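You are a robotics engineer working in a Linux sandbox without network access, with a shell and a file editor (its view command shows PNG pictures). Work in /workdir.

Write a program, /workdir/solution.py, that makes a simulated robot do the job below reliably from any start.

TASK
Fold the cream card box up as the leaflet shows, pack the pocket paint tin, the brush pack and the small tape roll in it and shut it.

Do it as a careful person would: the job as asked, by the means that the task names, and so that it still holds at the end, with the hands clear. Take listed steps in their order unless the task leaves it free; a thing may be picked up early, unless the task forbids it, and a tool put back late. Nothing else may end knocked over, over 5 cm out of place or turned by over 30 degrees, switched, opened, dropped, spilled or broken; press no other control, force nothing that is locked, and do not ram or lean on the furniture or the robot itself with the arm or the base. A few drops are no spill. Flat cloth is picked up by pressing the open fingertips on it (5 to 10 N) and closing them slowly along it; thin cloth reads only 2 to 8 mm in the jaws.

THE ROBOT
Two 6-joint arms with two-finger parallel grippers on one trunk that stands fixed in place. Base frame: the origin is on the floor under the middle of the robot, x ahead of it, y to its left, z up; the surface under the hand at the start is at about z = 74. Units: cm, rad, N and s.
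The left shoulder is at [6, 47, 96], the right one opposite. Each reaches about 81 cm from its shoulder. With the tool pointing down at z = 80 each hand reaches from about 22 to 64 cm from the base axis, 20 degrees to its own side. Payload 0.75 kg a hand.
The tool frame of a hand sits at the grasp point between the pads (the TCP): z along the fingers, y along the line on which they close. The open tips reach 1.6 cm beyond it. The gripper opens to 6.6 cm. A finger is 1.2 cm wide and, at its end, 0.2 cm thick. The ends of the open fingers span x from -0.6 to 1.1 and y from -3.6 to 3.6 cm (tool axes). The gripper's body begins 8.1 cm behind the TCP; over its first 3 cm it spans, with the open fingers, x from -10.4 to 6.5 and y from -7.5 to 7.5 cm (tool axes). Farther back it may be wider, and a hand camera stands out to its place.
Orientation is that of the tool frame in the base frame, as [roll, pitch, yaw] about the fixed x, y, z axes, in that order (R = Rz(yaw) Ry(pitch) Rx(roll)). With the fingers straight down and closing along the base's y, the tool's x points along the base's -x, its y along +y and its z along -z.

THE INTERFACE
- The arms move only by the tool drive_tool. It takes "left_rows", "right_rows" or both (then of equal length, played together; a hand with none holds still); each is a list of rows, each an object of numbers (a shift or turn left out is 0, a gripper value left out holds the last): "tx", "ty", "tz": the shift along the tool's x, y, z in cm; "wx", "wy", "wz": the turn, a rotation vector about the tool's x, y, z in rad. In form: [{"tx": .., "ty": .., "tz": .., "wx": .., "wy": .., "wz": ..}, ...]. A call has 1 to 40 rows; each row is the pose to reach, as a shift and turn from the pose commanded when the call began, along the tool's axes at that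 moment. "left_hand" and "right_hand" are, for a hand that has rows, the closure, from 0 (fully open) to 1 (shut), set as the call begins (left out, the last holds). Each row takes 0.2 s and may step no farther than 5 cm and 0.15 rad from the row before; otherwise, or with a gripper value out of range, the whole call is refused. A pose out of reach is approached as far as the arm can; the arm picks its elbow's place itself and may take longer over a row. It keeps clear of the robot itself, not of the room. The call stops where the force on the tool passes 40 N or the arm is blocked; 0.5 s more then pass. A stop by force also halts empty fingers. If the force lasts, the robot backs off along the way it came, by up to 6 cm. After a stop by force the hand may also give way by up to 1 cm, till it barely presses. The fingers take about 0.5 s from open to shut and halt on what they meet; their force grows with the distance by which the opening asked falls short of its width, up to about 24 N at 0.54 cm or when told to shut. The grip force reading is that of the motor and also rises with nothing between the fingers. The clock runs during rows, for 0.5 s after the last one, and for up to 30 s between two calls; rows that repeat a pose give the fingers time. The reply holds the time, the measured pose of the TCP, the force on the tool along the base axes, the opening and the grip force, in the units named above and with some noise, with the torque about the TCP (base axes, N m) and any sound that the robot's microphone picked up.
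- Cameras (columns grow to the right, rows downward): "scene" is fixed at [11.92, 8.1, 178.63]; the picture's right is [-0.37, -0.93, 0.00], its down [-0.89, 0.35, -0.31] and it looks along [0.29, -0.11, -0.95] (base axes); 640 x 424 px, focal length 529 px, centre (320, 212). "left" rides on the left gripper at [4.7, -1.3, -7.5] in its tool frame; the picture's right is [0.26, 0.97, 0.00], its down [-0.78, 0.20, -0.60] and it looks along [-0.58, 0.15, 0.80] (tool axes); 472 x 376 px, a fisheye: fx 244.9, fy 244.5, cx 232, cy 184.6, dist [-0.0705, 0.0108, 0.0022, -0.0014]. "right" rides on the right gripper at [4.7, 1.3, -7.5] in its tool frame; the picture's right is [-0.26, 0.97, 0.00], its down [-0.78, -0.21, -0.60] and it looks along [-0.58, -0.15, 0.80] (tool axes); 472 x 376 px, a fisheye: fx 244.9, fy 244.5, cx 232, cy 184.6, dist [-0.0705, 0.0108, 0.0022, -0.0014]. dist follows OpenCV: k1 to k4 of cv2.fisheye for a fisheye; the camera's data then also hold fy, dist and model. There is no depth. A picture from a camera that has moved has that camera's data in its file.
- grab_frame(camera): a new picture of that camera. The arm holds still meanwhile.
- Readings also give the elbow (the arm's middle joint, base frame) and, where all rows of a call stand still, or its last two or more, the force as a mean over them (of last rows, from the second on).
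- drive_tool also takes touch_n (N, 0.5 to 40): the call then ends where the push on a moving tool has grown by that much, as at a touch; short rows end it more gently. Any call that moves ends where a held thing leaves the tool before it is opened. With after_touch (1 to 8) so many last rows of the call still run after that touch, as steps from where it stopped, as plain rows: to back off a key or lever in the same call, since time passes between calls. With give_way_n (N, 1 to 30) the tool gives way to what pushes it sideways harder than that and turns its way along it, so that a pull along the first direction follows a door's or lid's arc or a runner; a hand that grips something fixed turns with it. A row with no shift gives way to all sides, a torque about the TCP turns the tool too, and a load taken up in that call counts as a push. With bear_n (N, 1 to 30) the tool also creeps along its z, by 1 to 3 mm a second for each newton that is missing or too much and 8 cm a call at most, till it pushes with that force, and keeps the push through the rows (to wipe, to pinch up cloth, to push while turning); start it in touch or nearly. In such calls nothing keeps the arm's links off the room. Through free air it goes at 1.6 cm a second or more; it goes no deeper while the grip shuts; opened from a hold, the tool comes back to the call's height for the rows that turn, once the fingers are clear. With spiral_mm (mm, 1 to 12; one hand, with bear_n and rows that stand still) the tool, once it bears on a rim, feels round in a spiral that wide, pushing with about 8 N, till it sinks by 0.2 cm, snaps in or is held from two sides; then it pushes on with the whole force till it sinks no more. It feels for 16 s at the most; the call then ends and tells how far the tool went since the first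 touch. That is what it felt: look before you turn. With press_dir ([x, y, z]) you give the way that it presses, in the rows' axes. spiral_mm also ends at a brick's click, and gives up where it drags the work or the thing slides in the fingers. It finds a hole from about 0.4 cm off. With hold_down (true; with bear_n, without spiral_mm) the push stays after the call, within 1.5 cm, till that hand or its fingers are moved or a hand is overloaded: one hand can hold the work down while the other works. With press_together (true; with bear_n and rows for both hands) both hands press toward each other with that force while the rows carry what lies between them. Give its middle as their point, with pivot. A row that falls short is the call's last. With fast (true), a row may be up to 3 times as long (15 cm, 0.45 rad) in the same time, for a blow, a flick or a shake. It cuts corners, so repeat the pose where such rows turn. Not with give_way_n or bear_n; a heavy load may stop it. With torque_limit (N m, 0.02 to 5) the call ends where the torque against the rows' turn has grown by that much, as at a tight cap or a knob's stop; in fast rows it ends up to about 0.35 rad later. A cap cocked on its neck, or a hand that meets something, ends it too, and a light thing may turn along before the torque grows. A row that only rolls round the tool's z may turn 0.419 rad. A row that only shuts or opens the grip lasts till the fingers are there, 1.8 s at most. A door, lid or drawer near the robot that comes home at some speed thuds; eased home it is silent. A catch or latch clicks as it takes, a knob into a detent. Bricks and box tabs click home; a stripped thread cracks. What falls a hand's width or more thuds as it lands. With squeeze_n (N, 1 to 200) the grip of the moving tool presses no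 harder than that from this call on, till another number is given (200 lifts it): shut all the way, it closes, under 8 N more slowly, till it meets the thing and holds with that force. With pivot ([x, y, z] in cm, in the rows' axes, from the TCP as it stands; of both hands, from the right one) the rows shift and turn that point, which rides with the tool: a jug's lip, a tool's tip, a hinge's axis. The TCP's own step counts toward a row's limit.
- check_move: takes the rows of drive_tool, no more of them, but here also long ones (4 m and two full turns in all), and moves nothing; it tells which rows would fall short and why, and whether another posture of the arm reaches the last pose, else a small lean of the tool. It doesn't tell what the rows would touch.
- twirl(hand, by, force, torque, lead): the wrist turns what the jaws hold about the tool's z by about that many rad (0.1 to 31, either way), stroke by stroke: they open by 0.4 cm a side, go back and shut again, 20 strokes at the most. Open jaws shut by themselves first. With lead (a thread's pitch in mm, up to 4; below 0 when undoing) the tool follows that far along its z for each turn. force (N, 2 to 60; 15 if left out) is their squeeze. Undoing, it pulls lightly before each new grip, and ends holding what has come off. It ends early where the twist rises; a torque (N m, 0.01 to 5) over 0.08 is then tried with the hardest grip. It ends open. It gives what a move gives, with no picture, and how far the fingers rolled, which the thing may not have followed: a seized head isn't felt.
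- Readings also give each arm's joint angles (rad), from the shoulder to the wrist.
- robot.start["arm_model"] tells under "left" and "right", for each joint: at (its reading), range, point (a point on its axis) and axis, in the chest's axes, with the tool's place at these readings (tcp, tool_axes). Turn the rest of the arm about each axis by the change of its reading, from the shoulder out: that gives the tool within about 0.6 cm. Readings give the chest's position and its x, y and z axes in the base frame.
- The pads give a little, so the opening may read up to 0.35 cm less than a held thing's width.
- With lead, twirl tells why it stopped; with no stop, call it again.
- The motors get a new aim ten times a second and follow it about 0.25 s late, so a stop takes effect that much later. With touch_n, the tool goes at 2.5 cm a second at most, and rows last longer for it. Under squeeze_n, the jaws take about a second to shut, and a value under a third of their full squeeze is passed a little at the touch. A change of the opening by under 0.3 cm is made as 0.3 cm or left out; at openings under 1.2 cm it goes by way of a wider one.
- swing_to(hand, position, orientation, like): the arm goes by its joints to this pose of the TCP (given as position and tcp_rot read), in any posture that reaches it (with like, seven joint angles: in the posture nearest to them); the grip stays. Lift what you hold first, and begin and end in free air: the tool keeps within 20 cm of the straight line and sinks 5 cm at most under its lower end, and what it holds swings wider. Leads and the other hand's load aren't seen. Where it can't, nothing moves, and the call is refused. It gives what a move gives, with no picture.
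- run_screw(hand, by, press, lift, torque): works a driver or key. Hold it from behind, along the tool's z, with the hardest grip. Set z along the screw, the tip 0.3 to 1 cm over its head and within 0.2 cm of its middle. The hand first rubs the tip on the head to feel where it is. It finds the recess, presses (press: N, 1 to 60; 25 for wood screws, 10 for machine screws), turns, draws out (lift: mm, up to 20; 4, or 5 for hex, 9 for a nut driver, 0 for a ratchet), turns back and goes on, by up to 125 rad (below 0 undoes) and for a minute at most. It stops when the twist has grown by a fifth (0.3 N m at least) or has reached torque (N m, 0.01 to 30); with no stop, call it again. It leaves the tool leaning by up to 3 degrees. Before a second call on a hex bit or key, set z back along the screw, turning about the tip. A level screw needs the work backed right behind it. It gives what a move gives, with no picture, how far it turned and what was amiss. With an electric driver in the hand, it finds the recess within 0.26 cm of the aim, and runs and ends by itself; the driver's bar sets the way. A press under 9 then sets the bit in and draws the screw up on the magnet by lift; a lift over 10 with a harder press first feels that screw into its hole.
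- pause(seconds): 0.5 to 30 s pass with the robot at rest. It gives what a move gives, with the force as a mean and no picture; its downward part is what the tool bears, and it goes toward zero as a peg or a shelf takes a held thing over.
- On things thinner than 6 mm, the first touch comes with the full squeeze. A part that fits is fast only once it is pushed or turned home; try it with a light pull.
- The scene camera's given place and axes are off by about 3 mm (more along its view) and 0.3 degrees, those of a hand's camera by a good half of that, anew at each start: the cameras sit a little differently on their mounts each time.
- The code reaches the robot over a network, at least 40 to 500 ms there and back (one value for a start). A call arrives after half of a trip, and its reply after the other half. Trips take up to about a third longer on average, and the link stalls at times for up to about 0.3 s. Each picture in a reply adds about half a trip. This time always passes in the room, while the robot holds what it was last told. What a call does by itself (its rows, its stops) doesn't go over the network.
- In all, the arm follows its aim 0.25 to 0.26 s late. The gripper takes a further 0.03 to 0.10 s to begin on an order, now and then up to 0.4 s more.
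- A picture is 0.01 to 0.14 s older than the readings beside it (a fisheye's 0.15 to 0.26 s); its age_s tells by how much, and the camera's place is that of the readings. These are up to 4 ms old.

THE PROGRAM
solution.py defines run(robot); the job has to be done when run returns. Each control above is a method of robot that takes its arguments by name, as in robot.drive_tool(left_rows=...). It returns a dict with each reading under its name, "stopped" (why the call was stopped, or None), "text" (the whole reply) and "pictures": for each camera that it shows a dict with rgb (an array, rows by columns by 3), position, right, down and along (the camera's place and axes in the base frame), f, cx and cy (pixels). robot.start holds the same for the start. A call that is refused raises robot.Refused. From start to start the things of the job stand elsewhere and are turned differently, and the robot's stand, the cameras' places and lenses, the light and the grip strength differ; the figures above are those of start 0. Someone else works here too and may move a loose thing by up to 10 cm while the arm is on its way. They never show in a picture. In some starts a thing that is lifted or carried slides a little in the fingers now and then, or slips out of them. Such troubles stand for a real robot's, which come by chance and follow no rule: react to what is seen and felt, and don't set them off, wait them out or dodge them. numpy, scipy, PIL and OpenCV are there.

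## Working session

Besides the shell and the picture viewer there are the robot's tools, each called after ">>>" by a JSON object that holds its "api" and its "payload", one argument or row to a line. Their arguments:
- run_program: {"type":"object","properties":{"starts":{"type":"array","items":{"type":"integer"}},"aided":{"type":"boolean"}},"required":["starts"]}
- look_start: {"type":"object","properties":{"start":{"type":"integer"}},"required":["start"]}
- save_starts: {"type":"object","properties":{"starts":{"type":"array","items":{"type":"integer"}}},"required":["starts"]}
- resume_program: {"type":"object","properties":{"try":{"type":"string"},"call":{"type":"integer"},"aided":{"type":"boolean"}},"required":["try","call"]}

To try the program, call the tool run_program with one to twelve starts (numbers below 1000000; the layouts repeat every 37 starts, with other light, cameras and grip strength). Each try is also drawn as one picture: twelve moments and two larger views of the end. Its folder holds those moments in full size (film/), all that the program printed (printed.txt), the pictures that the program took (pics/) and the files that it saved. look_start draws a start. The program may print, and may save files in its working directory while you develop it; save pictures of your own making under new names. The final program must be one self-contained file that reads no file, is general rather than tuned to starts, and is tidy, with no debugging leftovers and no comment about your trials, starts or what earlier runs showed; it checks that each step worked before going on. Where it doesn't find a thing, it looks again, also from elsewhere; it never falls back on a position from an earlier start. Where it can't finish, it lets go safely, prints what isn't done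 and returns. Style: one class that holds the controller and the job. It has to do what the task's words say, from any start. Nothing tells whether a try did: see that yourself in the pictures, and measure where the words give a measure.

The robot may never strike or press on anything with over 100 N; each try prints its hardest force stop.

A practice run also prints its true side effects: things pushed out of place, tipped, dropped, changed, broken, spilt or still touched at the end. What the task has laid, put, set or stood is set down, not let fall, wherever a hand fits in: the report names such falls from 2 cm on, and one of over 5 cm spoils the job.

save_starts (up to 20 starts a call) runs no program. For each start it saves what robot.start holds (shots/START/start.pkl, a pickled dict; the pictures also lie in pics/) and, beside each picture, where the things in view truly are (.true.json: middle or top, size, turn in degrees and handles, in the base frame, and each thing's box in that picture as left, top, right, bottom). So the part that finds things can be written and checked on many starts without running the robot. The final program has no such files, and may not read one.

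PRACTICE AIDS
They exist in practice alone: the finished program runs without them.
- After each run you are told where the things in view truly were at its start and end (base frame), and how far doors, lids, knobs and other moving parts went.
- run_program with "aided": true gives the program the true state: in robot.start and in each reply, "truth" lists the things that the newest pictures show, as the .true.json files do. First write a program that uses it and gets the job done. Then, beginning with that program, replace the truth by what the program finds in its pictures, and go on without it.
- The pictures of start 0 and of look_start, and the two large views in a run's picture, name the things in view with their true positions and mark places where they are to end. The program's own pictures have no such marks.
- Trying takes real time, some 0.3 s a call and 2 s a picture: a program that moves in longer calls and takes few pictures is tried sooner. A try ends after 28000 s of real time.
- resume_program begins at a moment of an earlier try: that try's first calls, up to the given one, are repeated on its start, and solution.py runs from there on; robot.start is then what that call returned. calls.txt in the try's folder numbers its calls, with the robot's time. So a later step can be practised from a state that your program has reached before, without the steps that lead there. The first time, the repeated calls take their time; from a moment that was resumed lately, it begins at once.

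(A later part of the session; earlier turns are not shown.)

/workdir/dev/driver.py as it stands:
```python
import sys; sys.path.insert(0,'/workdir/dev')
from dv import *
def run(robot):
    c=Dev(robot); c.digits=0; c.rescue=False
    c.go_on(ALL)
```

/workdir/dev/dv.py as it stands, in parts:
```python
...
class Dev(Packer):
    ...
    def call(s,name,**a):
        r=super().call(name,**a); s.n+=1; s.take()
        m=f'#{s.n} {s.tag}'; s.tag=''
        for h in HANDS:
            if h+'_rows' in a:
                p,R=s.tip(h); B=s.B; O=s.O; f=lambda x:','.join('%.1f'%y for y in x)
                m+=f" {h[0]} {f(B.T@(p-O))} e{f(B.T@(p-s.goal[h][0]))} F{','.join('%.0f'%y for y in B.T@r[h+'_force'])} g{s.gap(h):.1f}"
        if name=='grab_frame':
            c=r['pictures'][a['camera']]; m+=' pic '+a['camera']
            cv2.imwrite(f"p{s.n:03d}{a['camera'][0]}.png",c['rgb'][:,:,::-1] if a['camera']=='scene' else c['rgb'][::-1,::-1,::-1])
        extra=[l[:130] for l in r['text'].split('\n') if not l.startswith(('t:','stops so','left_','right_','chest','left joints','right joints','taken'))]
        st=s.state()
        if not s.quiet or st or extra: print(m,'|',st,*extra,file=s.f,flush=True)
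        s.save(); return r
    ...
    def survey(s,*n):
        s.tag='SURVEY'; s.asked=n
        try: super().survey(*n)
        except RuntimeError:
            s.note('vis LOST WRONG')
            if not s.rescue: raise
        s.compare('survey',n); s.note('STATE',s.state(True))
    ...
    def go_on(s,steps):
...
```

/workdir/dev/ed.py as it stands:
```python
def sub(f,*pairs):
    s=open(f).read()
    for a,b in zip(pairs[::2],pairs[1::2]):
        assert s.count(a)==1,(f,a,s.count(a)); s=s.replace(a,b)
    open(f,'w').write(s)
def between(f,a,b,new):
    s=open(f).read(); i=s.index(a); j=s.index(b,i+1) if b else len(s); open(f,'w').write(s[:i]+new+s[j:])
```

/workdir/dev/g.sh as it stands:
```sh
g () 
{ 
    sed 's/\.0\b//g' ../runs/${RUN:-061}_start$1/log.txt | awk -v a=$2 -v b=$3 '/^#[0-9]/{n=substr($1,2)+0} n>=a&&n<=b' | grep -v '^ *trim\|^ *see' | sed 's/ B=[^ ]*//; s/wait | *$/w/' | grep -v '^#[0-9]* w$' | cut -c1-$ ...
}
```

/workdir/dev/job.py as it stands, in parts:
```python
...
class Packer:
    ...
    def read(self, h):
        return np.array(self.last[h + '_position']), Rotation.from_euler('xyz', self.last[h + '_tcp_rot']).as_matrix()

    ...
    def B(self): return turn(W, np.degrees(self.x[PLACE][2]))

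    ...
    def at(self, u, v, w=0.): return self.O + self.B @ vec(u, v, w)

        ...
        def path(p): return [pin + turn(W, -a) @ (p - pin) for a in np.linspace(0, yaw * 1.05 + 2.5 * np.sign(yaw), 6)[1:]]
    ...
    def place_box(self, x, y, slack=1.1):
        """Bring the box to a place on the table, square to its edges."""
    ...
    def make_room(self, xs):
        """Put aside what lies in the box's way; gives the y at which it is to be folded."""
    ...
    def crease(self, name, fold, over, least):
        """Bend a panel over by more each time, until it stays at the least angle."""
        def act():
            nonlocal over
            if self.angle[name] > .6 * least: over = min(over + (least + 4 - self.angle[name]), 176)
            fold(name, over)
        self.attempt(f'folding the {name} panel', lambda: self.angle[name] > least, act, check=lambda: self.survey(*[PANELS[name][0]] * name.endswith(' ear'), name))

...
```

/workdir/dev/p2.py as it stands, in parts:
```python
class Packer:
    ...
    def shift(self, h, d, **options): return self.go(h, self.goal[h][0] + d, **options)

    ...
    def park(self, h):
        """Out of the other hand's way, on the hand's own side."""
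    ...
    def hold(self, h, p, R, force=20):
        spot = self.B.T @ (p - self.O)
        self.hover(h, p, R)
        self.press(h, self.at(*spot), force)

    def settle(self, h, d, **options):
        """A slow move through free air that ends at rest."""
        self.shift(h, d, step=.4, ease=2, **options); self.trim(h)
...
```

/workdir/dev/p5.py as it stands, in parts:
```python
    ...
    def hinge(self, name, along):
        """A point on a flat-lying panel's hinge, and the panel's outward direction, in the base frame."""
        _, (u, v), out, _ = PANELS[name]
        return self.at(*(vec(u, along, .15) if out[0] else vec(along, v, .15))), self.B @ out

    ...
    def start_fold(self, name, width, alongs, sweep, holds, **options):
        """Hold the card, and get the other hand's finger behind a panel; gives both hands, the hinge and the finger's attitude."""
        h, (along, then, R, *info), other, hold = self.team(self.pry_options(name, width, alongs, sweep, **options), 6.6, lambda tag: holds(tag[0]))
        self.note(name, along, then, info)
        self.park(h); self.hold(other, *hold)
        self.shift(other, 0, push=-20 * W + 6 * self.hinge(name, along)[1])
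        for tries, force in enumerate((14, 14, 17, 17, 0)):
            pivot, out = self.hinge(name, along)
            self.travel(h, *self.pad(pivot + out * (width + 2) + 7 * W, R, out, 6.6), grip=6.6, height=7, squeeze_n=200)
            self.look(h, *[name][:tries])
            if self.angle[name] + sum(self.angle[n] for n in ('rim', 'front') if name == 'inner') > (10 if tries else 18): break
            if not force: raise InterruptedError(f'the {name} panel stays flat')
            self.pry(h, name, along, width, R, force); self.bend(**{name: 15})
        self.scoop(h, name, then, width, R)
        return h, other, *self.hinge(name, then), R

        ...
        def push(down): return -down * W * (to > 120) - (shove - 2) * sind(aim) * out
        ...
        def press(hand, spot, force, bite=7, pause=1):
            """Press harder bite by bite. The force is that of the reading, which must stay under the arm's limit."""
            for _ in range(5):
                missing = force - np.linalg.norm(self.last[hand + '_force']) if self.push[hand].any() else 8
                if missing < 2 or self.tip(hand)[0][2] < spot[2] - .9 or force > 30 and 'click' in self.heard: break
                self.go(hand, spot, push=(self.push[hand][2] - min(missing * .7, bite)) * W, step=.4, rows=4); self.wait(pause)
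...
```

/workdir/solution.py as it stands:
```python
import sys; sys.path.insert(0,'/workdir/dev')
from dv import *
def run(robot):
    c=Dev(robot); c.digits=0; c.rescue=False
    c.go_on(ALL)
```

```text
truly, at the start (base frame, cm): cream card box middle [38.9, -4.8, 74.1], turned 17.0 degrees; pocket paint tin middle [40.6, -29.6, 74.8], turned -35.0 degrees; cream card box inside top [38.9, -4.6, 74.3], turned 17.0 degrees; brush pack middle [54.4, -29.5, 74.8], turned 89.0 degrees; small tape roll middle [28.8, -28.0, 74.9], turned 75.0 degrees; cream card box left front ear middle [31.5, -18.3, 74.1], turned to -0.0 degrees (shut 90.0, open 0.0); cream card box inner wall middle [43.7, -20.2, 74.1], turned to 0.0 degrees (shut 90.0, open 0.0); cream card box left back ear middle [25.1, 2.0, 74.1], turned to 0.0 degrees (shut 90.0, open 0.0); cream card box wall top middle [42.9, -17.6, 74.1], turned to -0.0 degrees (shut 90.0, open 0.0); cream card box left side middle [28.3, -8.1, 74.1], turned to 0.0 degrees (shut 90.0, open 0.0); cream card box back wall middle [35.7, 5.4, 74.1], turned to -0.0 degrees (shut 90.0, open 0.0); cream card box front wall middle [42.1, -14.9, 74.1], turned to -0.0 degrees (shut 90.0, open 0.0); cream card box left lid wing middle [23.0, 12.3, 74.1], turned to 0.0 degrees (shut 90.0, open 0.0); cream card box lid middle [32.7, 15.0, 74.1], turned to 0.0 degrees (shut 90.0, open 0.0); cream card box right back ear middle [46.3, 8.6, 74.1], turned to 0.0 degrees (shut 90.0, open 0.0); cream card box right side middle [49.5, -1.4, 74.1], turned to 0.0 degrees (shut 90.0, open 0.0)
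truly, at the end (base frame, cm): cream card box middle [38.6, -9.4, 74.1], turned -2.0 degrees; pocket paint tin middle [35.4, -10.3, 75.1], turned -93.0 degrees; cream card box inside top [38.6, -9.2, 74.3], turned -2.0 degrees; brush pack middle [38.7, -4.1, 75.1], turned -2.0 degrees; small tape roll middle [42.0, -11.2, 75.2], turned 73.0 degrees; cream card box wall top middle [38.3, -17.2, 79.0], turned to 92.6 degrees (shut 90.0, open 0.0); cream card box left front ear middle [32.6, -17.0, 76.5], turned to 89.6 degrees (shut 90.0, open 0.0); cream card box front wall middle [38.3, -17.6, 76.6], turned to 89.4 degrees (shut 90.0, open 0.0); cream card box inner wall middle [38.3, -16.9, 76.6], turned to 86.5 degrees (shut 90.0, open 0.0); grey paint pot middle [30.5, 43.8, 75.2], turned 90.0 degrees; cream card box lid flap middle [38.3, -16.4, 76.4], turned to 84.9 degrees (shut 90.0, open 0.0); violet paint pot middle [37.1, 43.8, 75.2], turned 90.0 degrees; ochre paint pot middle [43.7, 43.8, 75.2], turned 90.0 degrees; black paint pot middle [30.5, 50.2, 75.2], turned 90.0 degrees; cream card box left side middle [30.0, -9.1, 76.6], turned to 91.5 degrees (shut 90.0, open 0.0); cream card box left lid wing middle [30.8, -8.6, 76.9], turned to 100.8 degrees (shut 90.0, open 0.0)
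truly, parts that move: cream card box left front ear turns from 90 (shut) to 0 (open) degrees: -0 at the start, -73.5 to 146.4 on the way, 89.6 at the end; cream card box inner wall turns from 90 (shut) to 0 (open) degrees: 0 at the start, 0 to 136.7 on the way, 86.5 at the end; cream card box left back ear turns from 90 (shut) to 0 (open) degrees: 0 at the start, -73.4 to 162.1 on the way, 89.5 at the end; cream card box wall top turns from 90 (shut) to 0 (open) degrees: -0 at the start, -3.2 to 94.8 on the way, 92.6 at the end; cream card box left side turns from 90 (shut) to 0 (open) degrees: 0 at the start, 0 to 159.3 on the way, 91.5 at the end; cream card box back wall turns from 90 (shut) to 0 (open) degrees: -0 at the start, -1.2 to 90.7 on the way, 87.6 at the end; cream card box front wall turns from 90 (shut) to 0 (open) degrees: -0 at the start, -0 to 90.7 on the way, 89.4 at the end; cream card box left lid wing turns from 90 (shut) to 0 (open) degrees: 0 at the start, 0 to 171.1 on the way, 100.8 at the end
The box is folded, packed and shut.
nf=90.0 in=86.0 nb=90.0 rim=93.0 N=92.0 bk=88.0 fr=89.0 nw=101.0 lid=95.0 fb=90.0 F=91.0 flap=85.0 fw=101.0 ff=90.0 B=38.6,-9.4,0.0/-2/0
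```

```bash
cd /workdir/dev; for s in 3 41 44 47 53 52 54 51 46 48 75 86; do echo "-- $s"; awk '/^#[0-9]/{n=$1} /==/{st=$0} /BACK OFF|WRONG|FAILED|relocate|slide/{print n, substr(st,7,36), "|", substr($0,5,110)}' ../runs/074_start$s/log.txt; grep "==" ../runs/074_start$s/log.txt | grep -v "into reach" | sort | uniq -c | awk '$1>1'; done
```

```text
-- 3
#521  raising the front wall | vis survey [1.3 0.4 1.8] fr=48-12 in=28+20 N=75+6 WRONG
#525  righting the near side | vis look [1.3 0.4 1.8] fr=48-12 in=28+20 WRONG
#541  righting the near side | vis survey [0.5 0.2 0.2] fr=48-9 in=28+22 N=92+4 nf=88-5 WRONG
#545  righting the far side | vis look [ 0.4  0.2 -0.4] fr=48-9 in=28+22 nf=88-5 WRONG
#562  righting the far side | vis survey [0.7 0.3 1.1] fr=48-11 in=28+18 nf=88-5 F=92+1 WRONG
#565  rolling the front wall in | vis look [0.4 0.2 0.6] fr=48-11 in=28+18 WRONG
#573  rolling the front wall in | vis look [0.3 0.3 0.6] fr=48-11 in=28+18 WRONG
#819  moving the box into reach | BACK OFF the box is not where it was
#931  folding the flap panel | vis survey [ 0.5 -0.5 -1.2] flap=66-15 N=92+7 nf=90-6 WRONG
#935  folding the flap panel | vis look [ 0.5  0.1 -0.2] flap=66-14 N=92+7 nf=90-6 WRONG
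#944  folding the flap panel | vis look [ 0.7 -0.6  0.1] flap=66-14 N=92+7 nf=90-6 WRONG
#966  moving the box into reach | BACK OFF the box is not where it was
#1049  shutting the lid | vis survey [0.6 2.  0.7] bk=88+0 lid=94-8 nf=90-6 nb=90+7 fb=90+5 fw=101+5 WRONG
      2     == folding the flap panel
      2     == packing the paint tin
-- 41
#165  folding the far panel | BACK OFF stopped in row 3 (right hand): the force on the tool passed its limit at 40 N (the readings are from 
#391  folding the far front ear panel | relocate 142 (np.float64(4.54821605666459), (np.float64(34.0), np.float64(12.0)))
#408  moving the box into reach | BACK OFF the box has been brought into reach
#478  moving the box into reach | BACK OFF the box is not where it was
#484  moving the box into reach | vis survey [ 0.6 -0.2  0.6] N=76+14 WRONG
#487  moving the box into reach | vis look [ 0.6 -0.4  0.8] N=76+14 WRONG
#500  moving the box into reach | vis survey [ 0.5 -0.1  0.9] N=76+16 WRONG
#503  raising the front wall | vis look [ 1.2 -0.6  1.7] N=76+18 WRONG
#512  raising the front wall | vis look [ 0.3 -0.1  0.2] N=76+18 WRONG
#524  raising the front wall | vis look [-0.  -0.3  0.8] in=14+4 N=76+18 WRONG
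#552  raising the front wall | vis survey [-0.2 -0.2 -0.3] fr=50+3 in=26-5 N=76+14 WRONG
      2     == folding the far front ear panel
      2     == folding the far panel
      2     == folding the near front ear panel
      4     == packing the paint tin
-- 44
#225  folding the far panel | BACK OFF the far panel stays flat
#253  folding the far panel | BACK OFF stopped in row 3 (right hand): the force on the tool passed its limit at 40 N (the readings are from 
#464  folding the far front ear panel | relocate 132 (np.float64(4.323890527120243), (np.float64(34.0), np.float64(12.799999999999848)))
#481  moving the box into reach | BACK OFF the box has been brought into reach
#981  moving the box into reach | BACK OFF the box is not where it was
      2     == folding the far front ear panel
      3     == folding the far panel
-- 47
#101  | BACK OFF stopped in row 3 (right hand): the held thing left the tool; the commanded pose is now the measured o
#391  folding the far front ear panel | relocate 150 (np.float64(8.89120424457253), (np.float64(37.10000000000002), np.float64(16.0)))
#424  moving the box into reach | BACK OFF the box has been brought into reach
#908  moving the box into reach | BACK OFF the box is not where it was
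#992  shutting the lid | vis survey [0.6 1.2 0.5] bk=88+0 nf=90-5 nb=90+6 F=91+6 fb=90+6 WRONG
      2     == folding the far front ear panel
-- 53
#146  folding the far panel | BACK OFF stopped in row 2 (right hand): the force on the tool passed its limit at 40 N (the readings are from 
#350  folding the far front ear panel | relocate 100 (np.float64(15.718577365027809), (np.float64(34.0), np.float64(10.0)))
#366  moving the box into reach | BACK OFF the box has been brought into reach
#490  raising the front wall | vis survey [1.2 0.2 0.2] fr=47-13 in=33+21 N=77+7 WRONG
#494  raising the front wall | vis look [ 0.   0.1 -0.4] fr=47-13 in=33+21 N=77+5 WRONG
#503  raising the front wall | vis look [ 0.1  0.2 -0.4] fr=47-13 in=33+21 N=77+5 WRONG
#511  raising the front wall | BACK OFF stopped in row 5 (right hand): the force on the tool passed its limit at 40 N (the readings are from 
#535  raising the front wall | vis survey [0.2 0.  0.1] fr=55-12 in=34+19 WRONG
#538  moving the box into reach | vis look [0.2 0.  0.2] fr=55-12 in=34+19 WRONG
#552  moving the box into reach | vis survey [ 0.3 -0.1 -0.3] fr=54-13 in=34+18 WRONG
#555  righting the near side | vis look [ 0.5  0.  -0. ] fr=54-12 in=34+19 WRONG
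#571  righting the near side | vis survey [ 0.5 -0.4 -0.3] fr=54-12 in=34+18 N=92+2 WRONG
#575  righting the far side | vis look [ 0.3  0.  -0.7] fr=54-12 in=34+18 WRONG
#592  righting the far side | vis survey [ 0.5 -0.   0.5] fr=54-12 in=34+17 F=92+1 WRONG
#595  rolling the front wall in | vis look [ 0.4 -0.   0.4] fr=54-12 in=34+17 WRONG
#603  rolling the front wall in | BACK OFF the box is not where it was
#663  rolling the front wall in | BACK OFF stopped in row 5 (left hand): the force on the tool passed its limit at 40 N (the readings are from a
#701  rolling the front wall in | BACK OFF stopped in row 2 (left hand): the force on the tool passed its limit at 40 N (the readings are from a
#731  rolling the front wall in | BACK OFF stopped in row 2 (left hand): the force on the tool passed its limit at 45 N (the readings are from a
#888  packing the paint tin | BACK OFF stopped in row 5 (right hand): the held thing left the tool; the commanded pose is now the measured o
#911  packing the paint tin | BACK OFF the paint tin is not in the fingers
#1222  shutting the lid | vis survey [ 1.3 -0.9 -0.1] bk=88+3 lid=95-7 nb=90+6 fb=90+6 WRONG
      2     == folding the far front ear panel
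      2     == folding the far panel
      3     == packing the paint tin
      2     == raising the front wall
      5     == rolling the front wall in
-- 52
#210  folding the far panel | BACK OFF stopped in row 3 (right hand): the force on the tool passed its limit at 40 N (the readings are from 
#418  folding the far front ear panel | relocate 103 (np.float64(5.495146238628961), (np.float64(34.0), np.float64(12.0)))
#435  moving the box into reach | BACK OFF the box has been brought into reach
#826  moving the box into reach | BACK OFF the box is not where it was
#952  moving the box into reach | BACK OFF the box is not where it was
      2     == folding the far front ear panel
      2     == folding the far panel
-- 54
#767  folding the flap panel | BACK OFF the box is not where it was
#910  shutting the lid | vis survey [ 1.   1.2 -0.4] bk=88+0 nb=90+9 F=92+5 fb=90+7 WRONG
      2     == folding the flap panel
-- 51
#101  | BACK OFF the paint tin is not in the fingers
#406  moving the box into reach | vis survey [ 1.4 -0.6  0.8] N=77+13 WRONG
#460  raising the front wall | vis survey [ 1.1 -0.5 -0.3] fr=48-1 N=77+17 WRONG
#798  folding the far wing panel | vis look [ 0.5 -0.7  0.5] fw=38-18 WRONG
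#954  shutting the lid | vis survey [ 1.4  0.6 -0.2] bk=88+6 lid=95-9 N=92+5 nb=90+7 nw=99+6 fb=90+7 WRONG
-- 46
#183  folding the far panel | BACK OFF stopped in row 3 (right hand): the force on the tool passed its limit at 40 N (the readings are from 
#217  folding the far panel | BACK OFF stopped in row 2 (right hand): the force on the tool passed its limit at 40 N (the readings are from 
#440  folding the far front ear panel | relocate 51 (np.float64(5.894010289819445), (np.float64(34.0), np.float64(12.0)))
#457  moving the box into reach | BACK OFF the box has been brought into reach
#670  rolling the front wall in | BACK OFF stopped in row 5 (left hand): the force on the tool passed its limit at 40 N (the readings are from a
#1024  moving the box into reach | BACK OFF the box is not where it was
#1108  shutting the lid | vis survey [ 0.6  1.2 -0.2] bk=88+7 lid=95-9 nf=90-6 F=91+6 fb=90+7 WRONG
      2     == folding the far front ear panel
      3     == folding the far panel
      2     == rolling the front wall in
-- 48
#811  folding the flap panel | vis survey [ 0.5 -0.5 -1.1] flap=66-15 N=92+5 WRONG
#815  folding the flap panel | vis look [ 0.5 -0.1 -0.1] flap=66-15 N=92+5 WRONG
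#824  folding the flap panel | vis look [ 0.4 -0.5  0. ] flap=66-15 N=92+5 WRONG
      2     == folding the flap panel
-- 75
#614  packing the paint tin | BACK OFF the paint tin is not in the fingers
      2     == packing the paint tin
-- 86
#89  | BACK OFF the paint tin has slipped
```

```bash
cd /workdir/dev; cat build.py; cp job.py job_074.py; mkdir -p bak074; cp p?.py bak074/
```

```text
"""dev parts -> the single file"""
import re,sys,ast
s=''.join(open(f'/workdir/dev/p{i}.py').read() for i in range(1,7))
def sub(a,b):
    global s
    assert s.count(a)==1,(s.count(a),a)
    s=s.replace(a,b)
sub("        if score > 12: self.note('travel', h, round(score))\n","")
sub("score, poses, _ = self.ranked(h, routes, max(self.gap(h), options.get('grip', 0)), enough=1., avoid=other, panels=self.standing())[0]",
    "poses = self.ranked(h, routes, max(self.gap(h), options.get('grip', 0)), enough=1., avoid=other, panels=self.standing())[0][1]")
sub("\n    def note(self, *a): pass\n","\n")
s=re.sub(r"(?m)^ *self\.note\(.*\n","",s)
sub("h, tag, other, hold[0], cost, spot","h, tag, other, hold[0]")
sub("c, hold, spot = self.ranked","c, hold, _ = self.ranked")
sub("[(self.at(u, v, .3), R)], (u, v)) for extra","[(self.at(u, v, .3), R)], None) for extra")
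sub("return best[1:5]","return best[1:]")
sub("(along, then, R, *info)","(along, then, R)")
sub("(along, then, R, sideways)","(along, then, R)")
sub("""        cost, _, tag = self.ranked(h, options, gap, **room)[0]
        return tag
""","        return self.ranked(h, options, gap, **room)[0][2]\n")
sub("def work(self, *stages):","def work(self):")
sub("stages = stages or (self.begin, self.get_bearings, self.fold_walls, self.fold_ears, self.fold_front, self.pack_all, self.fold_lid, self.shut_lid)",
    "stages = self.begin, self.get_bearings, self.fold_walls, self.fold_ears, self.fold_front, self.pack_all, self.fold_lid, self.shut_lid")
s=s.rstrip('\n')+"\n\n\ndef run(robot):\n    Packer(robot).work()\n"
assert 'note' not in s
ast.parse(s)
open(sys.argv[1] if len(sys.argv)>1 else '/workdir/solution.py','w').write(s)
print(len(s.split('\n')),'lines')
```

```bash
cd /workdir/dev; RUN=074; . ./g.sh; g 41 140 166 130; echo; g 53 128 147 130; echo; g 52 198 211;  echo; grep -c "passed its limit" ../runs/073_start*/log.txt | tr '\n' ' '
```

```text
#140  l -0.3,10.7,0.4 e-0.2,0.1,0.1 F11,-7,4 g0 |
#141  l -4.4,12.1,0.4 e-0.1,0.3,0.1 F10,-6,5 g0 |
#142  l -4.4,12.1,0.4 e-0.2,0.3,0.1 F-0,1,2 g0 | 
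#143  l -0.1,10.6,1.2 e-0.1,-0,-0.1 F-0,0,-6 g0 |
#144 SURVEY l 0.1,10.5,8.8 e0.1,-0.1,-0.2 F1,1,-4 g0 | 
#145  l -2.7,2.4,24.7 e0.1,-0.1,-0.2 F-7,10,-4 g6.6 | 
#147  pic left | 
    vis survey [-0.2  0.3 -0.2] 
    STATE
    == folding the far panel
    team left 2 23 (np.float64(-5), 3) lean [-0.47 -0.31  0.83]
    far 3 5.5 [10]
#148  l -8,33,17.1 e0.1,-0.2,0.1 F8,-4,-1 g6.6 | 
#149  r -8.7,0.8,6.7 e-0.2,0.2,0.2 F-3,-10,3 g4 | 
#151  pic right | 
    vis look [-0.1  0.1 -0.4] 
#152  r -8.8,1,6.5 e-0.2,0.1,0 F-0,0,3 g0 | 
#153  r -5.2,3.3,2.9 e-0.2,0.3,0.3 F-6,-12,2 g0 | 
#154  r -4.9,3.4,2 e0.1,0.4,0.6 F1,0,3 g0 | 
#155  r -5,3.2,0.8 e0,0.2,0.2 F-1,-2,6 g0 |
#156  r -5,3.2,0.8 e-0,0.2,0.2 F3,10,23 g0 | 
#157  r -5,3.2,0.7 e-0,0.2,0.1 F-3,9,22 g0 | 
#158  l 12.3,2.9,7.6 e0,-0.1,0 F-14,10,1 g6.6 |
#160  pic left | 
    vis look [-0.4  0.2 -0.3] 
#161  l 11.1,3,1.6 e-0.1,0,-0.3 F4,-2,2 g6.6 | 
#162  l 10.9,3.2,0.6 e-0.1,0.2,0 F-4,4,15 g6.4 | 
#163  l 10.5,3.2,0.7 e0.1,0.2,0 F22,-12,-2 g6.6 | 
#164  l 10.2,3.5,0.8 e-0.2,0.5,0.2 F19,1,-3 g6.6 | F=1
#165  l 9.9,3.7,1.1 e0,0.2,-1.4 F-10,7,1 g6.6 | F=0 stopped in row 3 (right hand): the force on the tool passed its limit at 40 N 
    BACK OFF stopped in row 3 (right hand): the force on the tool passed its limit at 40 N (the readings are from after the stop);
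#166  l 10.3,3.7,1.4 e0.4,-0.1,-0.1 F7,-5,-4 g6.6 | 

#128  pic left | 
    vis survey [ 0.2 -0.1 -0.2] 
    STATE
    == folding the far panel
    team left 2 23 (np.float64(-5), 3) lean [-0.34 -0.23  0.91]
    far 3 5.5 [10]
#129  l -8.6,33,17.6 e0.1,-0,0.6 F7,-4,1 g6.6 | 
#130  r -7.6,1.3,7.1 e-0,0,-0 F-5,-12,2 g4 | 
#132  pic right | 
    vis look [ 0.3  0.  -0.2] 
#133  r -7.6,1.4,7.2 e0.1,0.2,0.1 F0,1,3 g0 | 
#134  r -5.3,2.7,2.5 e-0.3,-0.3,0 F-6,-16,2 g0 | 
#135  r -5.1,2.9,1.3 e-0.1,-0.1,0 F-5,-15,3 g0 | 
#136  r -5,2.9,0.5 e-0,-0.1,0 F-5,-11,8 g0 |
#137  r -5,2.9,0.5 e-0,-0.1,0 F-1,-6,23 g0 | 
#138  r -5,2.9,0.5 e-0,-0.1,-0 F-5,10,29 g0 | 
#139  l 12.3,3.1,7.4 e0,0.1,-0.2 F-15,11,1 g6.6 |
#141  pic left | 
    vis look [ 0.3  0.1 -0.3] 
#142  l 11.2,3,1.8 e0,0,-0.1 F5,-2,2 g6.6 | 
#143  l 10.9,3.2,0.7 e-0.1,0.2,0.1 F-3,5,16 g6.5 | 
#144  l 10.3,3.2,0.7 e-0.1,0.2,0 F22,-11,-1 g6.6 | 
#145  l 10.1,3.4,0.8 e-0.3,0.4,0.1 F17,2,-4 g6.6 | F=1
#146  l 9.9,3.5,1 e0.1,0.1,-1.5 F-10,7,2 g6.6 | F=0 stopped in row 2 (right hand): the force on the tool passed its limit at 40 N 
    BACK OFF stopped in row 2 (right hand): the force on the tool passed its limit at 40 N (the readings are from after the stop);
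#147  l 10.3,3.3,1.3 e0.5,-0.2,-0 F6,-4,-5 g6.6 | 

#198  r -5.1,-0.3,2.6 e-0.1,-0.3,0.1 F-5,-11,4 g0 | 
#199  r -5.1,-0.1,1.6 e-0.1,-0.1,0.3 F-5,-12,4 g0 | 
#200  r -5,-0.1,0.7 e0,-0.1,0.2 F0,3,4 g0 |
#201  r -5,-0.1,0.6 e-0,-0.1,0.1 F9,17,24 g0 |
#202  r -5,-0.1,0.6 e-0,-0.1,0.1 F-1,12,26 g0 | 
#203  l 11.9,0.3,7.4 e-0.4,0.3,-0.1 F-11,8,1 g6.6 | 
#205  pic left | 
    vis look [0.4 0.3 0.2] 
#206  l 11.1,0,1.9 e-0,0,-0 F3,-2,3 g6.6 | 
#207  l 10.8,0.2,0.7 e-0.2,0.2,0 F-12,11,14 g6.5 | 
#208  l 10.5,0.2,0.7 e0,0.2,0 F18,-9,-0 g6.6 | 
#209  l 10.1,0.4,0.7 e-0.3,0.4,0 F22,-3,-3 g6.6 |
#210  l 9.6,0.8,1 e-0.2,0.4,-1.5 F-11,8,0 g6.6 | stopped in row 3 (right hand): the force on the tool passed its limit a
    BACK OFF stopped in row 3 (right hand): the force on the tool passed its limit at 40 N (the readings are from after 
#211  l 9.9,0.7,1.4 e0.3,-0.2,0 F11,-9,-5 g6.6 | 

../runs/073_start3/log.txt:0 ../runs/073_start37/log.txt:0 ../runs/073_start39/log.txt:0 ../runs/073_start41/log.txt:2 ../runs/073_start42/log.txt:0 ../runs/073_start44/log.txt:0 ../runs/073_start45/log.txt:4 ../runs/073_start47/log.txt:0 ../runs/073_start50/log.txt:0 ../runs/073_start53/log.txt:2 ../runs/073_start55/log.txt:0 ../runs/073_start56/log.txt:0 
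```

```bash
cd /workdir/dev; RUN=074; . ./g.sh; g 44 168 254 125 | grep -v "pic \| w$"| head -90
```

```text
#168 SURVEY r -7.3,-24.9,17.2 e0.2,0.2,0.2 F6,9,-0 g6.6 | 
#169  l -0,10.4,8.8 e-0,-0.2,-0.2 F-2,1,-6 g0 | 
#170  l -2.6,2.5,24.4 e0.4,0.1,-0.5 F-5,8,-5 g6.6 | 
    vis survey [ 0.4 -0.6 -0.7] 
    STATE
    == folding the far panel
    team left 3 22 (np.float64(-5), 0) lean [-0.32 -0.25  0.91]
    far 0 4 [10]
#173  l -9.6,32.5,16.9 e0,-0.1,-0.1 F8,-2,1 g6.6 | 
#174  r -7.4,-1.8,7.1 e-0,0,-0 F-5,-12,1 g4 | 
    vis look [ 0.3 -0.5  0.1] 
#177  r -7.4,-1.7,7.2 e0,0.1,0 F5,13,-4 g0 | 
#178  r -5.2,-0.2,2.4 e-0.2,-0.2,-0.1 F-6,-13,3 g0 | 
#179  r -5.1,-0,1.3 e-0.1,-0,-0 F-4,-10,4 g0 | 
#180  r -5,-0.1,0.5 e-0,-0.1,-0 F-5,-14,9 g0 |
#181  r -4.9,-0,0.4 e0.1,-0,-0.1 F6,19,26 g0 |
#182  r -4.9,-0,0.4 e0.1,-0,-0.1 F-9,-8,22 g0 |
#183  l 12.4,0.2,7.3 e0.1,0.1,-0.3 F-16,12,0 g6.6 |
    vis look [ 0.4 -0.6  0.1] 
#186  l 11.2,-0,1.8 e0,0,-0.1 F5,-2,4 g6.6 | 
#187  l 11,0.1,0.6 e-0,0.2,-0 F6,-3,17 g6.4 | 
#188  l 10.4,0.2,0.5 e-0,0.2,-0 F21,-11,1 g6.6 | 
#189  l 10.1,0.4,0.6 e-0.3,0.4,0.1 F16,3,-3 g6.6 |
#190  l 6.7,-0.4,1.2 e-3,-0.8,-1.1 F16,-10,-5 g6.6 |
#192  l 11.1,0.6,3.3 e0,0.1,-0.3 F-16,10,2 g6.6 | 
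#193  l 12.3,-0,7.3 e-0,0,-0.3 F-17,12,0 g6.6 |
    vis look [ 0.4 -0.7 -0.8] F=-0+3 
#196  l 10.9,0.2,1.1 e-0.2,0.2,-0.8 F7,-5,0 g6.6 | 
#197  l 10.9,0.2,0.5 e-0.1,0.2,-0 F-3,4,15 g6.5 | 
#198  l 10.4,0.2,0.5 e-0,0.2,0 F20,-10,-0 g6.6 | 
#199  l 10.3,0.5,0.6 e-0.1,0.5,0 F26,-5,-4 g6.6 |
#200  l 7,-0.2,1.1 e-3,-0.7,-1.2 F11,-8,-6 g6.6 |
#202  l 11.3,0.7,3.3 e-0,0.1,-0.2 F-14,9,0 g6.6 | 
#203  l 12.4,0.3,7 e0.1,0.2,-0.5 F-15,11,-0 g6.6 | 
    vis look [ 0.4 -0.8 -0.5] F=-0+2 
#206  l 11.3,-0,1.8 e0.2,-0.1,-0.1 F4,-2,3 g6.6 | 
#207  l 11.1,0.2,0.5 e0,0.1,-0.1 F-2,2,16 g6.5 | 
#208  l 10.5,0.2,0.5 e0.1,0.2,-0 F21,-9,-1 g6.6 |
#209  l 10.3,0.6,0.6 e-0.2,0.6,0.1 F31,-6,-2 g6.6 |
#210  l 6.4,-0.2,1.2 e-3.5,-0.8,-1.2 F7,-6,-5 g6.6 | fb=1 ff=1
#212  l 11.2,0.8,3.4 e0,0.1,-0.2 F-14,9,1 g6.6 |
#213  l 12.3,0.3,7.1 e0,0.2,-0.5 F-15,10,-1 g6.6 | 
    vis look [ 0.4 -0.7 -0.3] F=0+1 
#216  l 11.2,0.2,1.8 e0.1,0.1,-0.1 F3,-3,3 g6.6 | 
#217  l 11,0.3,0.5 e-0,0.2,-0 F3,-1,16 g6.5 | 
#218  l 10.4,0.3,0.5 e-0,0.2,-0 F17,-7,-1 g6.6 | 
#219  l 10.4,0.6,0.6 e-0,0.5,0 F35,-9,-4 g6.6 | 
#220  l 6.6,-0.1,1.1 e-3.4,-0.7,-1.2 F12,-9,-4 g6.6 |
#222  l 11.4,0.7,3.4 e0.1,0.1,-0.2 F-13,10,2 g6.6 |
#223  l 12.2,0.5,6.5 e-0.2,0.4,-1 F-10,8,-2 g6.6 | 
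    vis look [ 0.4 -0.8  0. ] F=-0+2 
    BACK OFF the far panel stays flat
#226  l 12.9,0.1,7.5 e-0,0.1,-0.4 F-1,1,-6 g6.6 | 
#227  l 13.3,0.5,14.4 e-0,-0,-0.4 F-2,1,-5 g6.6 | 
#228  r -2.8,-0.3,0.8 e0.1,-0,0 F-0,-0,-5 g0 |
#229  r -3.9,-0.8,7.6 e-0,0.1,0.1 F5,15,-4 g0 | 
#230 SURVEY l -6.5,32.8,17 e0.1,-0.1,0 F9,-3,-1 g6.6 | 
#231  r -5.4,-25,17.2 e0.1,0.1,0.2 F5,9,-1 g0 | 
#232  r -5.3,-24.9,17.2 e0.2,0.2,0.2 F7,9,-1 g6.6 | 
#233  l 5.6,2.2,24.7 e0.3,0.1,-0.2 F-10,12,-4 g6.6 | 
    vis survey [ 0.3 -0.7  0. ] F=0-1 
    STATE fb=1 ff=1
    == folding the far panel
    team left 0 24 (np.float64(-5), 0) lean [-0.33 -0.24  0.91]
    far 0 4 [10]
#236  l -7.2,32.9,16.9 e-0.2,-0,-0.1 F8,-3,0 g6.6 | 
#237  r -7.5,-1.8,7.1 e-0.1,0.1,-0.1 F-4,-12,1 g4 | 
    vis look [ 0.3 -0.5  0.8] 
#240  r -7.4,-1.7,7.1 e-0,0.1,-0 F4,15,-3 g0 | 
#241  r -5.2,-0.2,2.4 e-0.2,-0.2,-0.1 F-6,-14,2 g0 | 
#242  r -5,-0.1,1.2 e-0,-0.1,-0.1 F-4,-14,4 g0 | 
#243  r -5,-0.1,0.5 e-0,-0.1,0 F-4,-7,7 g0 |
#244  r -5,-0.1,0.4 e0,-0.1,-0 F4,12,26 g0 |
#245  r -5,-0.1,0.4 e0,-0.1,-0.1 F-6,4,27 g0 | 
#246  l 12.4,0.1,7.4 e0.1,0,-0.1 F-14,11,-0 g6.6 |
    vis look [ 0.4 -0.6  0. ] 
#249  l 11.3,0.1,1.8 e0.1,0.1,-0.1 F3,-2,2 g6.6 | 
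#250  l 11.1,0.2,0.6 e0.1,0.2,-0 F-0,1,19 g6.5 | 
#251  l 10.4,0.3,0.5 e-0,0.3,-0 F20,-11,-1 g6.6 | 
#252  l 10.3,0.4,0.6 e-0.1,0.4,0 F32,-10,-4 g6.6 |
#253  l 9.9,0.6,0.6 e-0,0.2,-1.7 F-5,3,1 g6.6 | stopped in row 3 (right hand): the force on the tool passed its limit at 40 N
    BACK OFF stopped in row 3 (right hand): the force on the tool passed its limit at 40 N (the readings are from after the s
#254  l 10.3,0.5,1.1 e0.3,-0.1,0.2 F5,-5,-5 g6.6 | 
```

```bash
cd /workdir/dev; RUN=074; . ./g.sh; g 44 262 292 125 | grep -v "pic \| w$"| head -40; cat > t52.py <<'E'
import glob,sys,re
for d in sorted(sum([glob.glob(f'../runs/{r}_start*') for r in sys.argv[1:]],[])):
    L=open(d+'/log.txt').read().split('\n'); out=[]; cur=None
    for l in L:
        m=re.match(r'    == (folding the (far|near|near wing|far wing|flap) panel|raising)',l)
        if l.startswith('    =='):
            if cur: out.append(cur)
            cur=[(m[2] or 'in')[0]+(m[2] or 'in').replace('flap',' l').partition(' ')[2][:1],-2,''] if m else None
        elif cur and l.startswith('    team'): cur[0]+=l.split()[1][0].upper()
        elif cur and l.startswith('    vis look'): cur[1]+=1
        elif cur and 'BACK OFF' in l: cur[2]='!' if 'limit' in l else '?'
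    print(d[8:].ljust(12),' '.join(f'{a}{b}{c}' for a,b,c in out))
E
python3 t52.py 066 073 074
```

```text
#262  r -0.7,-36.7,24.7 e0.2,-0,0 F5,5,-1 g0 | 
#263  r -5.8,-36,19.9 e0.2,0.2,-0.1 F1,0,2 g0 | 
    gauge right [ 0.02  0.08 -0.25  0.81 -0.1  -0.45]
#265  r -6,-25.3,17.1 e0.1,-0.2,0.1 F-7,-9,-2 g0 | 
#266  r -5.9,-25.2,17 e0.2,-0.1,-0 F1,2,3 g6.6 | 
#267  l 5.6,2.2,24.6 e0.3,0.1,-0.3 F-10,9,-4 g6.6 | 
    vis survey [ 0.4 -0.6  0. ] F=0-1 
    STATE fb=1 ff=1
    == moving the box into reach
    presser 0
#270  l 0.3,10.6,7.8 e0.3,-0,0 F2,-2,4 g4 | 
    vis look [ 0.5 -0.5  0.6] 
#273  l 0.2,10.5,7.7 e0.3,0.1,-0.1 F8,-7,-3 g0 | 
#274  l 0.2,10.7,2.3 e0.2,0.1,-0 F2,-1,3 g0 | 
#275  l 0.2,10.7,1 e0.2,0.1,-0.1 F1,-1,4 g0 | 
#276  l 0.1,10.8,0.3 e0.1,0.2,0 F-1,-0,18 g0 | 
#277  l 0.1,10.8,0.3 e0.1,0.2,0 F1,1,23 g0 | 
#278  l 0.3,10.6,0.3 e0.2,0.1,0 F-8,7,19 g0 |
#279  l 2,9.5,0.3 e0.1,0,0 F-11,9,15 g0 |
#280  l 2,9.5,0.3 e0.1,0,0 F-5,3,12 g0 |
#281  l 0,10.8,1.1 e0,0.2,-0.2 F5,-6,-6 g0 |
#282 SURVEY l 0.1,10.6,8.8 e0.1,-0,-0.2 F-0,0,-6 g0 | 
#283  l -2.8,2.4,24.6 e0.2,-0.1,-0.3 F-6,8,-3 g6.6 | 
    vis survey [ 0.3 -0.5 -0.6] 
    STATE fb=1 ff=1
    == folding the far panel
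    team left 1 22 (np.float64(-5), 0) lean [-0.33 -0.23  0.91]
    far 0 4 [10]
#286  l -7.7,32.6,17.1 e0.3,-0.3,0.1 F8,-3,1 g6.6 | 
#287  r -7.7,-1.8,7.1 e-0.2,-0.1,-0 F-5,-12,2 g4 | 
    vis look [ 0.2 -0.5  0. ] 
#290  r -7.6,-1.7,7.1 e-0.2,-0,-0 F-3,-8,0 g0 | 
#291  r -5.2,-0.1,2.5 e-0.2,-0.1,0 F-5,-12,3 g0 | 
#292  r -5.1,0.1,1.4 e-0.1,0.1,0.2 F-3,-7,3 g0 | 
066_start11  fL1 nR1 iR1 nwR1 fwL1 flL1
066_start14  fL1 nL1 iR1 nwR1 fwL1 flL1
066_start15  fL0! fL1 nR1 iR1 nwR1 fwL1 flL1
066_start17  fL1 nR1 iR1 nwR1 fwL4? fwL2 flL-2? flL1
066_start18  fL1 nR1 iR1 nwR1 fwL1 flL1
066_start19  fL1 nR1 iR1 nwR1 fwL2 flL1
066_start3   fL1 nR1 iR1 nwR1 fwL2 flL-2? flL1 flL-2? flL1
066_start43  fL0! fL1 nR1 iR1 nwR1 fwL2 flL1
066_start49  fL1 nR1 iR1 nwR1 fwL1 flL-2? flL1
066_start9   fL1 nR1 iR1 nwR1 fwL1 flL2! flL-2? flL0
073_start3   fL2 nR1 iR1
073_start37  fL1 nL1 iR1 nwR1 fwL2 flL1
073_start39  fL1 nR1 iR1 nwR1 fwL2 flL-2? flL1
073_start41  fL0! fL1 nR1 iR1
073_start42  fL4? fL2 nR1 iR1 nwR1 fwL2 flL1
073_start44  fL2 nR1 iR1 nwR1 nwR0 nwR0
073_start45  fL1 nR1 iR1 nwR1 fwL2 flL2
073_start47  
073_start50  fL1 nR1 iR1 nwR1 fwL2 flL1
073_start53  fL1 nR1 nR0 n-2 nR0 iR1! iR0 nwR1 nwR0 nwR0
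073_start55  fL1 nR1 iR1 nwR1 fwL2 flL1
073_start56  fL1 nR1 iR1 iR-1? nwR1 fwL1 flL-2? flL1
074_start3   fL1 nR1 iR1 nwR1 fwL1 flL1 flL0
074_start41  fL0! fL2 nR1 iR1 nwR1 fwL1 flL1
074_start44  fL4? fL0! fL1 nR1 iR1 nwR1 fwL1 flL1
074_start46  fL0! fL0! fL2 nR1 iR1 nwR1 fwL2 flL1
074_start47  fL2 nR1 iR1 nwR1 fwL2 flL1
074_start48  fL1 nR1 iR1 nwR1 fwL1 flL1 flL0
074_start51  fL1 nR1 iR1 nwR1 fwL2 flL1
074_start52  fL0! fL2 nR1 iR1 nwR1 fwL2 flL1
074_start53  fL0! fL1 nR1 iR1 iR0! nwR1 fwL1 flL1
074_start54  fL1 nR1 iR1 nwR1 fwL1 flL-2? flL1
074_start75  fL1 nL1 iR1 nwR1 fwL2 flL1
074_start86  fR1 nL1 iR1 nwR1 fwL2 flL1
```

```bash
cd /workdir/dev; RUN=074; . ./g.sh; g 53 652 663 110 | grep -v "pic \| w$"; echo; g 53 697 701 110 | grep -v "pic \| w$"; echo; g 53 712 731 110 | grep -v "pic \| w$"; echo; g 46 658 670 110 | grep -v "pic \| w$"
```

```text
#653  l 5.8,-7.8,5.6 e0.3,0,0.4 F6,-2,26 g0 | in=119
#655  l 5.9,-7.8,5.6 e0.4,0,0.4 F9,-5,29 g0 | 
#657  r -3.1,-7.8,1.6 e0.4,0,0.3 F4,4,31 g0.8 | bk=-0 rim=61 in=118
#658 wait | rim=69 in=111
#659  l 5.9,-7.8,5.5 e0.4,0.1,0.3 F-3,4,30 g0 | rim=70 in=110
#660 wait | rim=71 in=109
#661  l 5.9,-7.8,5.5 e0.4,0.1,0.3 F6,-5,35 g0 |
#663  l 5.8,-7.8,5.6 e0.3,0,0.4 F-1,-0,1 g0 | stopped in row 5 (left hand): the force on the tool passed its l
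    BACK OFF stopped in row 5 (left hand): the force on the tool passed its limit at 40 N (the readings are fr

#697  r -1.5,-7.8,2.1 e-0,-0.9,-0.7 F-8,-11,4 g3 | fr=88 rim=52 in=108
#698  r -1.5,-8,1.8 e-0,-0.8,-0.7 F-9,-12,4 g2.4 | fr=90 rim=55 in=114
#699  r -1.5,-8.3,1.6 e0,-0.8,-0.6 F-9,-12,3 g1.9 | rim=58 in=120
#700  r -1.6,-8,1.1 e-0.1,-0.3,-0.2 F-2,-1,3 g1.9 | in=117
#701  r -1.6,-8,1 e-0.1,-0.2,-0.3 F-0,1,1 g0.8 | rim=59 in=120 stopped in row 2 (left hand): the force on the 
    BACK OFF stopped in row 2 (left hand): the force on the tool passed its limit at 40 N (the readings are fr

    gauge left [ 0.05 -0.09 -0.26 -0.13 -0.62 -0.12]
#713  l -6.4,33.3,17.3 e0.3,-0.1,0.3 F8,-3,1 g0 | 
#714  l -6.3,33.3,17.3 e0.3,-0.1,0.3 F8,-3,0 g6.6 | 
#715  l -2.3,-4.3,24.8 e0.5,-0,-0.2 F-8,15,-6 g6.6 | 
    vis survey [ 0.4 -0.1 -0.3] fr=56-2 in=79+6 
    STATE N=92 nf=89 fr=56 nb=94 rim=39 in=79 F=92 ff=89 fb=93
    == rolling the front wall in
    team right 20 29 (0, 1.5) lean [0.32 0.25 0.91]
    ridge -1.5 5.5 [-0.3  -0.5  -0.81] [ 0.28 -0.   -0.96]
#718  l 2.6,3.4,7.1 e0.2,0,-0.1 F3,-2,3 g4 | 
    vis look [ 0.4  0.1 -0.1] 
#721  l 2.6,3.2,7 e0.1,0,-0.1 F4,-2,-4 g0 | 
#722  l 0.4,1.5,2.5 e0.4,-0,0 F3,-2,2 g0 | 
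#723  l 0.1,1.6,1.2 e0.1,0.1,-0.1 F3,-2,3 g0 | 
#724  l 0.1,1.7,0.6 e0.1,0.2,0.1 F-1,3,11 g0 |
#725  l 0.1,1.7,0.6 e0.1,0.2,0.1 F3,0,36 g0 | 
#726  r -1.7,-10.1,13.3 e-0.2,-0.1,-0.2 F-7,-12,-0 g6.6 | 
    vis look [ 0.3  0.3 -0.7] 
#729  r -1.5,-8.5,4.5 e0,-0.3,0.1 F-5,-7,3 g6.6 | 
#730  r -1.5,-5.6,5.6 e0,-0.2,0 F-6,-13,3 g6.6 | nf=90 fr=90 ff=90
#731  r -1.4,-5.9,5.4 e0.1,-0,0.1 F-2,-3,-0 g5.4 | nf=89 fr=68 ff=89 stopped in row 2 (left hand): the force o
    BACK OFF stopped in row 2 (left hand): the force on the tool passed its limit at 45 N (the readings are fr

#658  l 5.8,-7.9,5.6 e0.3,-0.1,0.4 F-2,3,17 g0 | bk=-1 rim=66 in=114
#660  l 5.8,-7.9,5.6 e0.3,-0.2,0.4 F7,-6,20 g0 | 
#662  l 5.8,-7.9,5.6 e0.3,-0.2,0.4 F3,0,24 g0 | bk=-0
#664  l 5.8,-7.9,5.6 e0.3,-0.1,0.4 F5,-3,29 g0 | 
#665 wait | rim=67 in=113
#666  r -3.1,-7.8,1.2 e0.1,0.1,-0.1 F7,9,23 g0.8 | rim=69 in=111
#667 wait | rim=71 in=109
#668  l 5.8,-7.9,5.5 e0.3,-0.1,0.3 F-11,10,28 g0 | rim=72
#670  l 5.6,-7.9,5.7 e0.1,-0.1,0.5 F-6,6,1 g0 | rim=71 stopped in row 5 (left hand): the force on the tool pas
    BACK OFF stopped in row 5 (left hand): the force on the tool passed its limit at 40 N (the readings are fr
```

```bash
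cd /workdir/dev; python3 - <<'E'
from ed import sub
sub('p2.py',"""        self.press(h, self.at(*spot), force)
""","""        self.press(h, self.at(*spot), force)
        excess = np.linalg.norm(self.last[h + '_force']) - 29
        if excess > 1: self.shift(h, 0, push=(min(excess, 8) - force) * W, rows=2)
""")
sub('p5.py',"""        self.park(h); self.hold(other, *hold)
        self.shift(other, 0, push=-20 * W + 6 * self.hinge(name, along)[1])
""","""        out = self.hinge(name, along)[1]
        self.park(h); self.hold(other, *hold, force=16 if hold[1][:, 2] @ out > .25 else 20)
        self.shift(other, 0, push=self.push[other] + 6 * out)
""")
sub('dv.py',"""        if name=='grab_frame':""","""            elif s.push[h].any() and name=='drive_tool': m+=f" [{h[0]}{','.join('%.0f'%y for y in s.B.T@r[h+'_force'])}]"
        if name=='grab_frame':""")
E
./mk; grep -h -B1 -A2 "== folding the \(near\|far\|flap\|near wing\|far wing\) panel\|== raising" ../runs/074_start{41,46,86}/log.txt | grep "==\|team" | paste - - | cut -c1-130; sed 's/c.go_on(ALL)/c.go_on("begin get_bearings fold_walls")/' driver.py > ../solution.py
```

```text
    == folding the far panel	    team left 2 23 (np.float64(-5.0), 3) lean [-0.47 -0.31  0.83]
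    == folding the far panel	    team left 2 27 (np.float64(-5.0), 3) lean [-0.35 -0.21  0.91]
    == folding the near panel	    team right 8 26 (np.float64(3.0), 0) lean [0.21 0.52 0.83]
    == raising the front wall	    team right 0 18 (0, 5.5) lean [-0.04  0.2   0.98]
    == folding the near wing panel	    team right 2 24 (np.float64(5.0), 22.3) lean [0.16 0.53 0.83]
    == folding the far wing panel	    team left 7 30 (np.float64(-3.0), 20) lean [-0.19 -0.36  0.91]
    == folding the flap panel	    team left 0 36 (4, 19) lean [ 0.16 -0.37  0.91]
    == folding the far panel	    team left 3 23 (np.float64(-5.0), 3) lean [-0.46 -0.31  0.83]
    == folding the far panel	    team left 7 20 (np.float64(-5.0), 0) lean [-0.35 -0.21  0.91]
    == folding the far panel	    team left 2 31 (np.float64(-5.0), 3) lean [-0.48 -0.29  0.83]
    == folding the near panel	    team right 0 26 (np.float64(3.0), 0) lean [0.19 0.53 0.83]
    == raising the front wall	    team right 0 17 (0, 5.5) lean [0.07 0.2  0.98]
    == folding the near wing panel	    team right 0 24 (np.float64(5.0), 22.3) lean [0.17 0.53 0.83]
    == folding the far wing panel	    team left 7 28 (np.float64(-3.0), 20) lean [-0.18 -0.36  0.91]
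    == folding the flap panel	    team left 0 35 (4, 19) lean [ 0.16 -0.37  0.91]
    == folding the far panel	    team right 16 17 (np.float64(-3.0), -3) lean [-0.22  0.34  0.91]
    == folding the near panel	    team left 9 30 (np.float64(3.0), 0) lean [-0.04 -0.69  0.72]
    == raising the front wall	    team right 0 17 (0, 5.5) lean [0.06 0.2  0.98]
    == folding the near wing panel	    team right 6 24 (np.float64(5.0), 22.3) lean [0.17 0.53 0.83]
    == folding the far wing panel	    team left 14 20 (np.float64(-3.0), 20) lean [-0.1  -0.18  0.98]
    == folding the flap panel	    team left 2 35 (2, 19) lean [ 0.17 -0.37  0.91]
```

```bash
cd /workdir/dev; python3 - <<'E'
from ed import sub
sub('p5.py',"""        out = self.hinge(name, along)[1]
        self.park(h); self.hold(other, *hold, force=16 if hold[1][:, 2] @ out > .25 else 20)
        self.shift(other, 0, push=self.push[other] + 6 * out)
""","""        self.park(h); self.hold(other, *hold, force=16 if name == 'far' else 20)
        self.shift(other, 0, push=self.push[other] + 6 * self.hinge(name, along)[1])
""")
E
./mk; cat > ../solution.py <<'E'
import sys; sys.path.insert(0,'/workdir/dev')
from dv import *
class X(Dev):
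    def far(s):
        y = s.make_room((s.low, s.out, s.home)); s.survey(); s.place_box(s.low, y); s.crease('far', s.fold_side, 157, 88)
    def finish(s,*a): pass
def run(robot):
    c=X(robot); c.digits=0; c.rescue=False
    c.go_on('begin get_bearings far')
E
```

```text
(no output)
```

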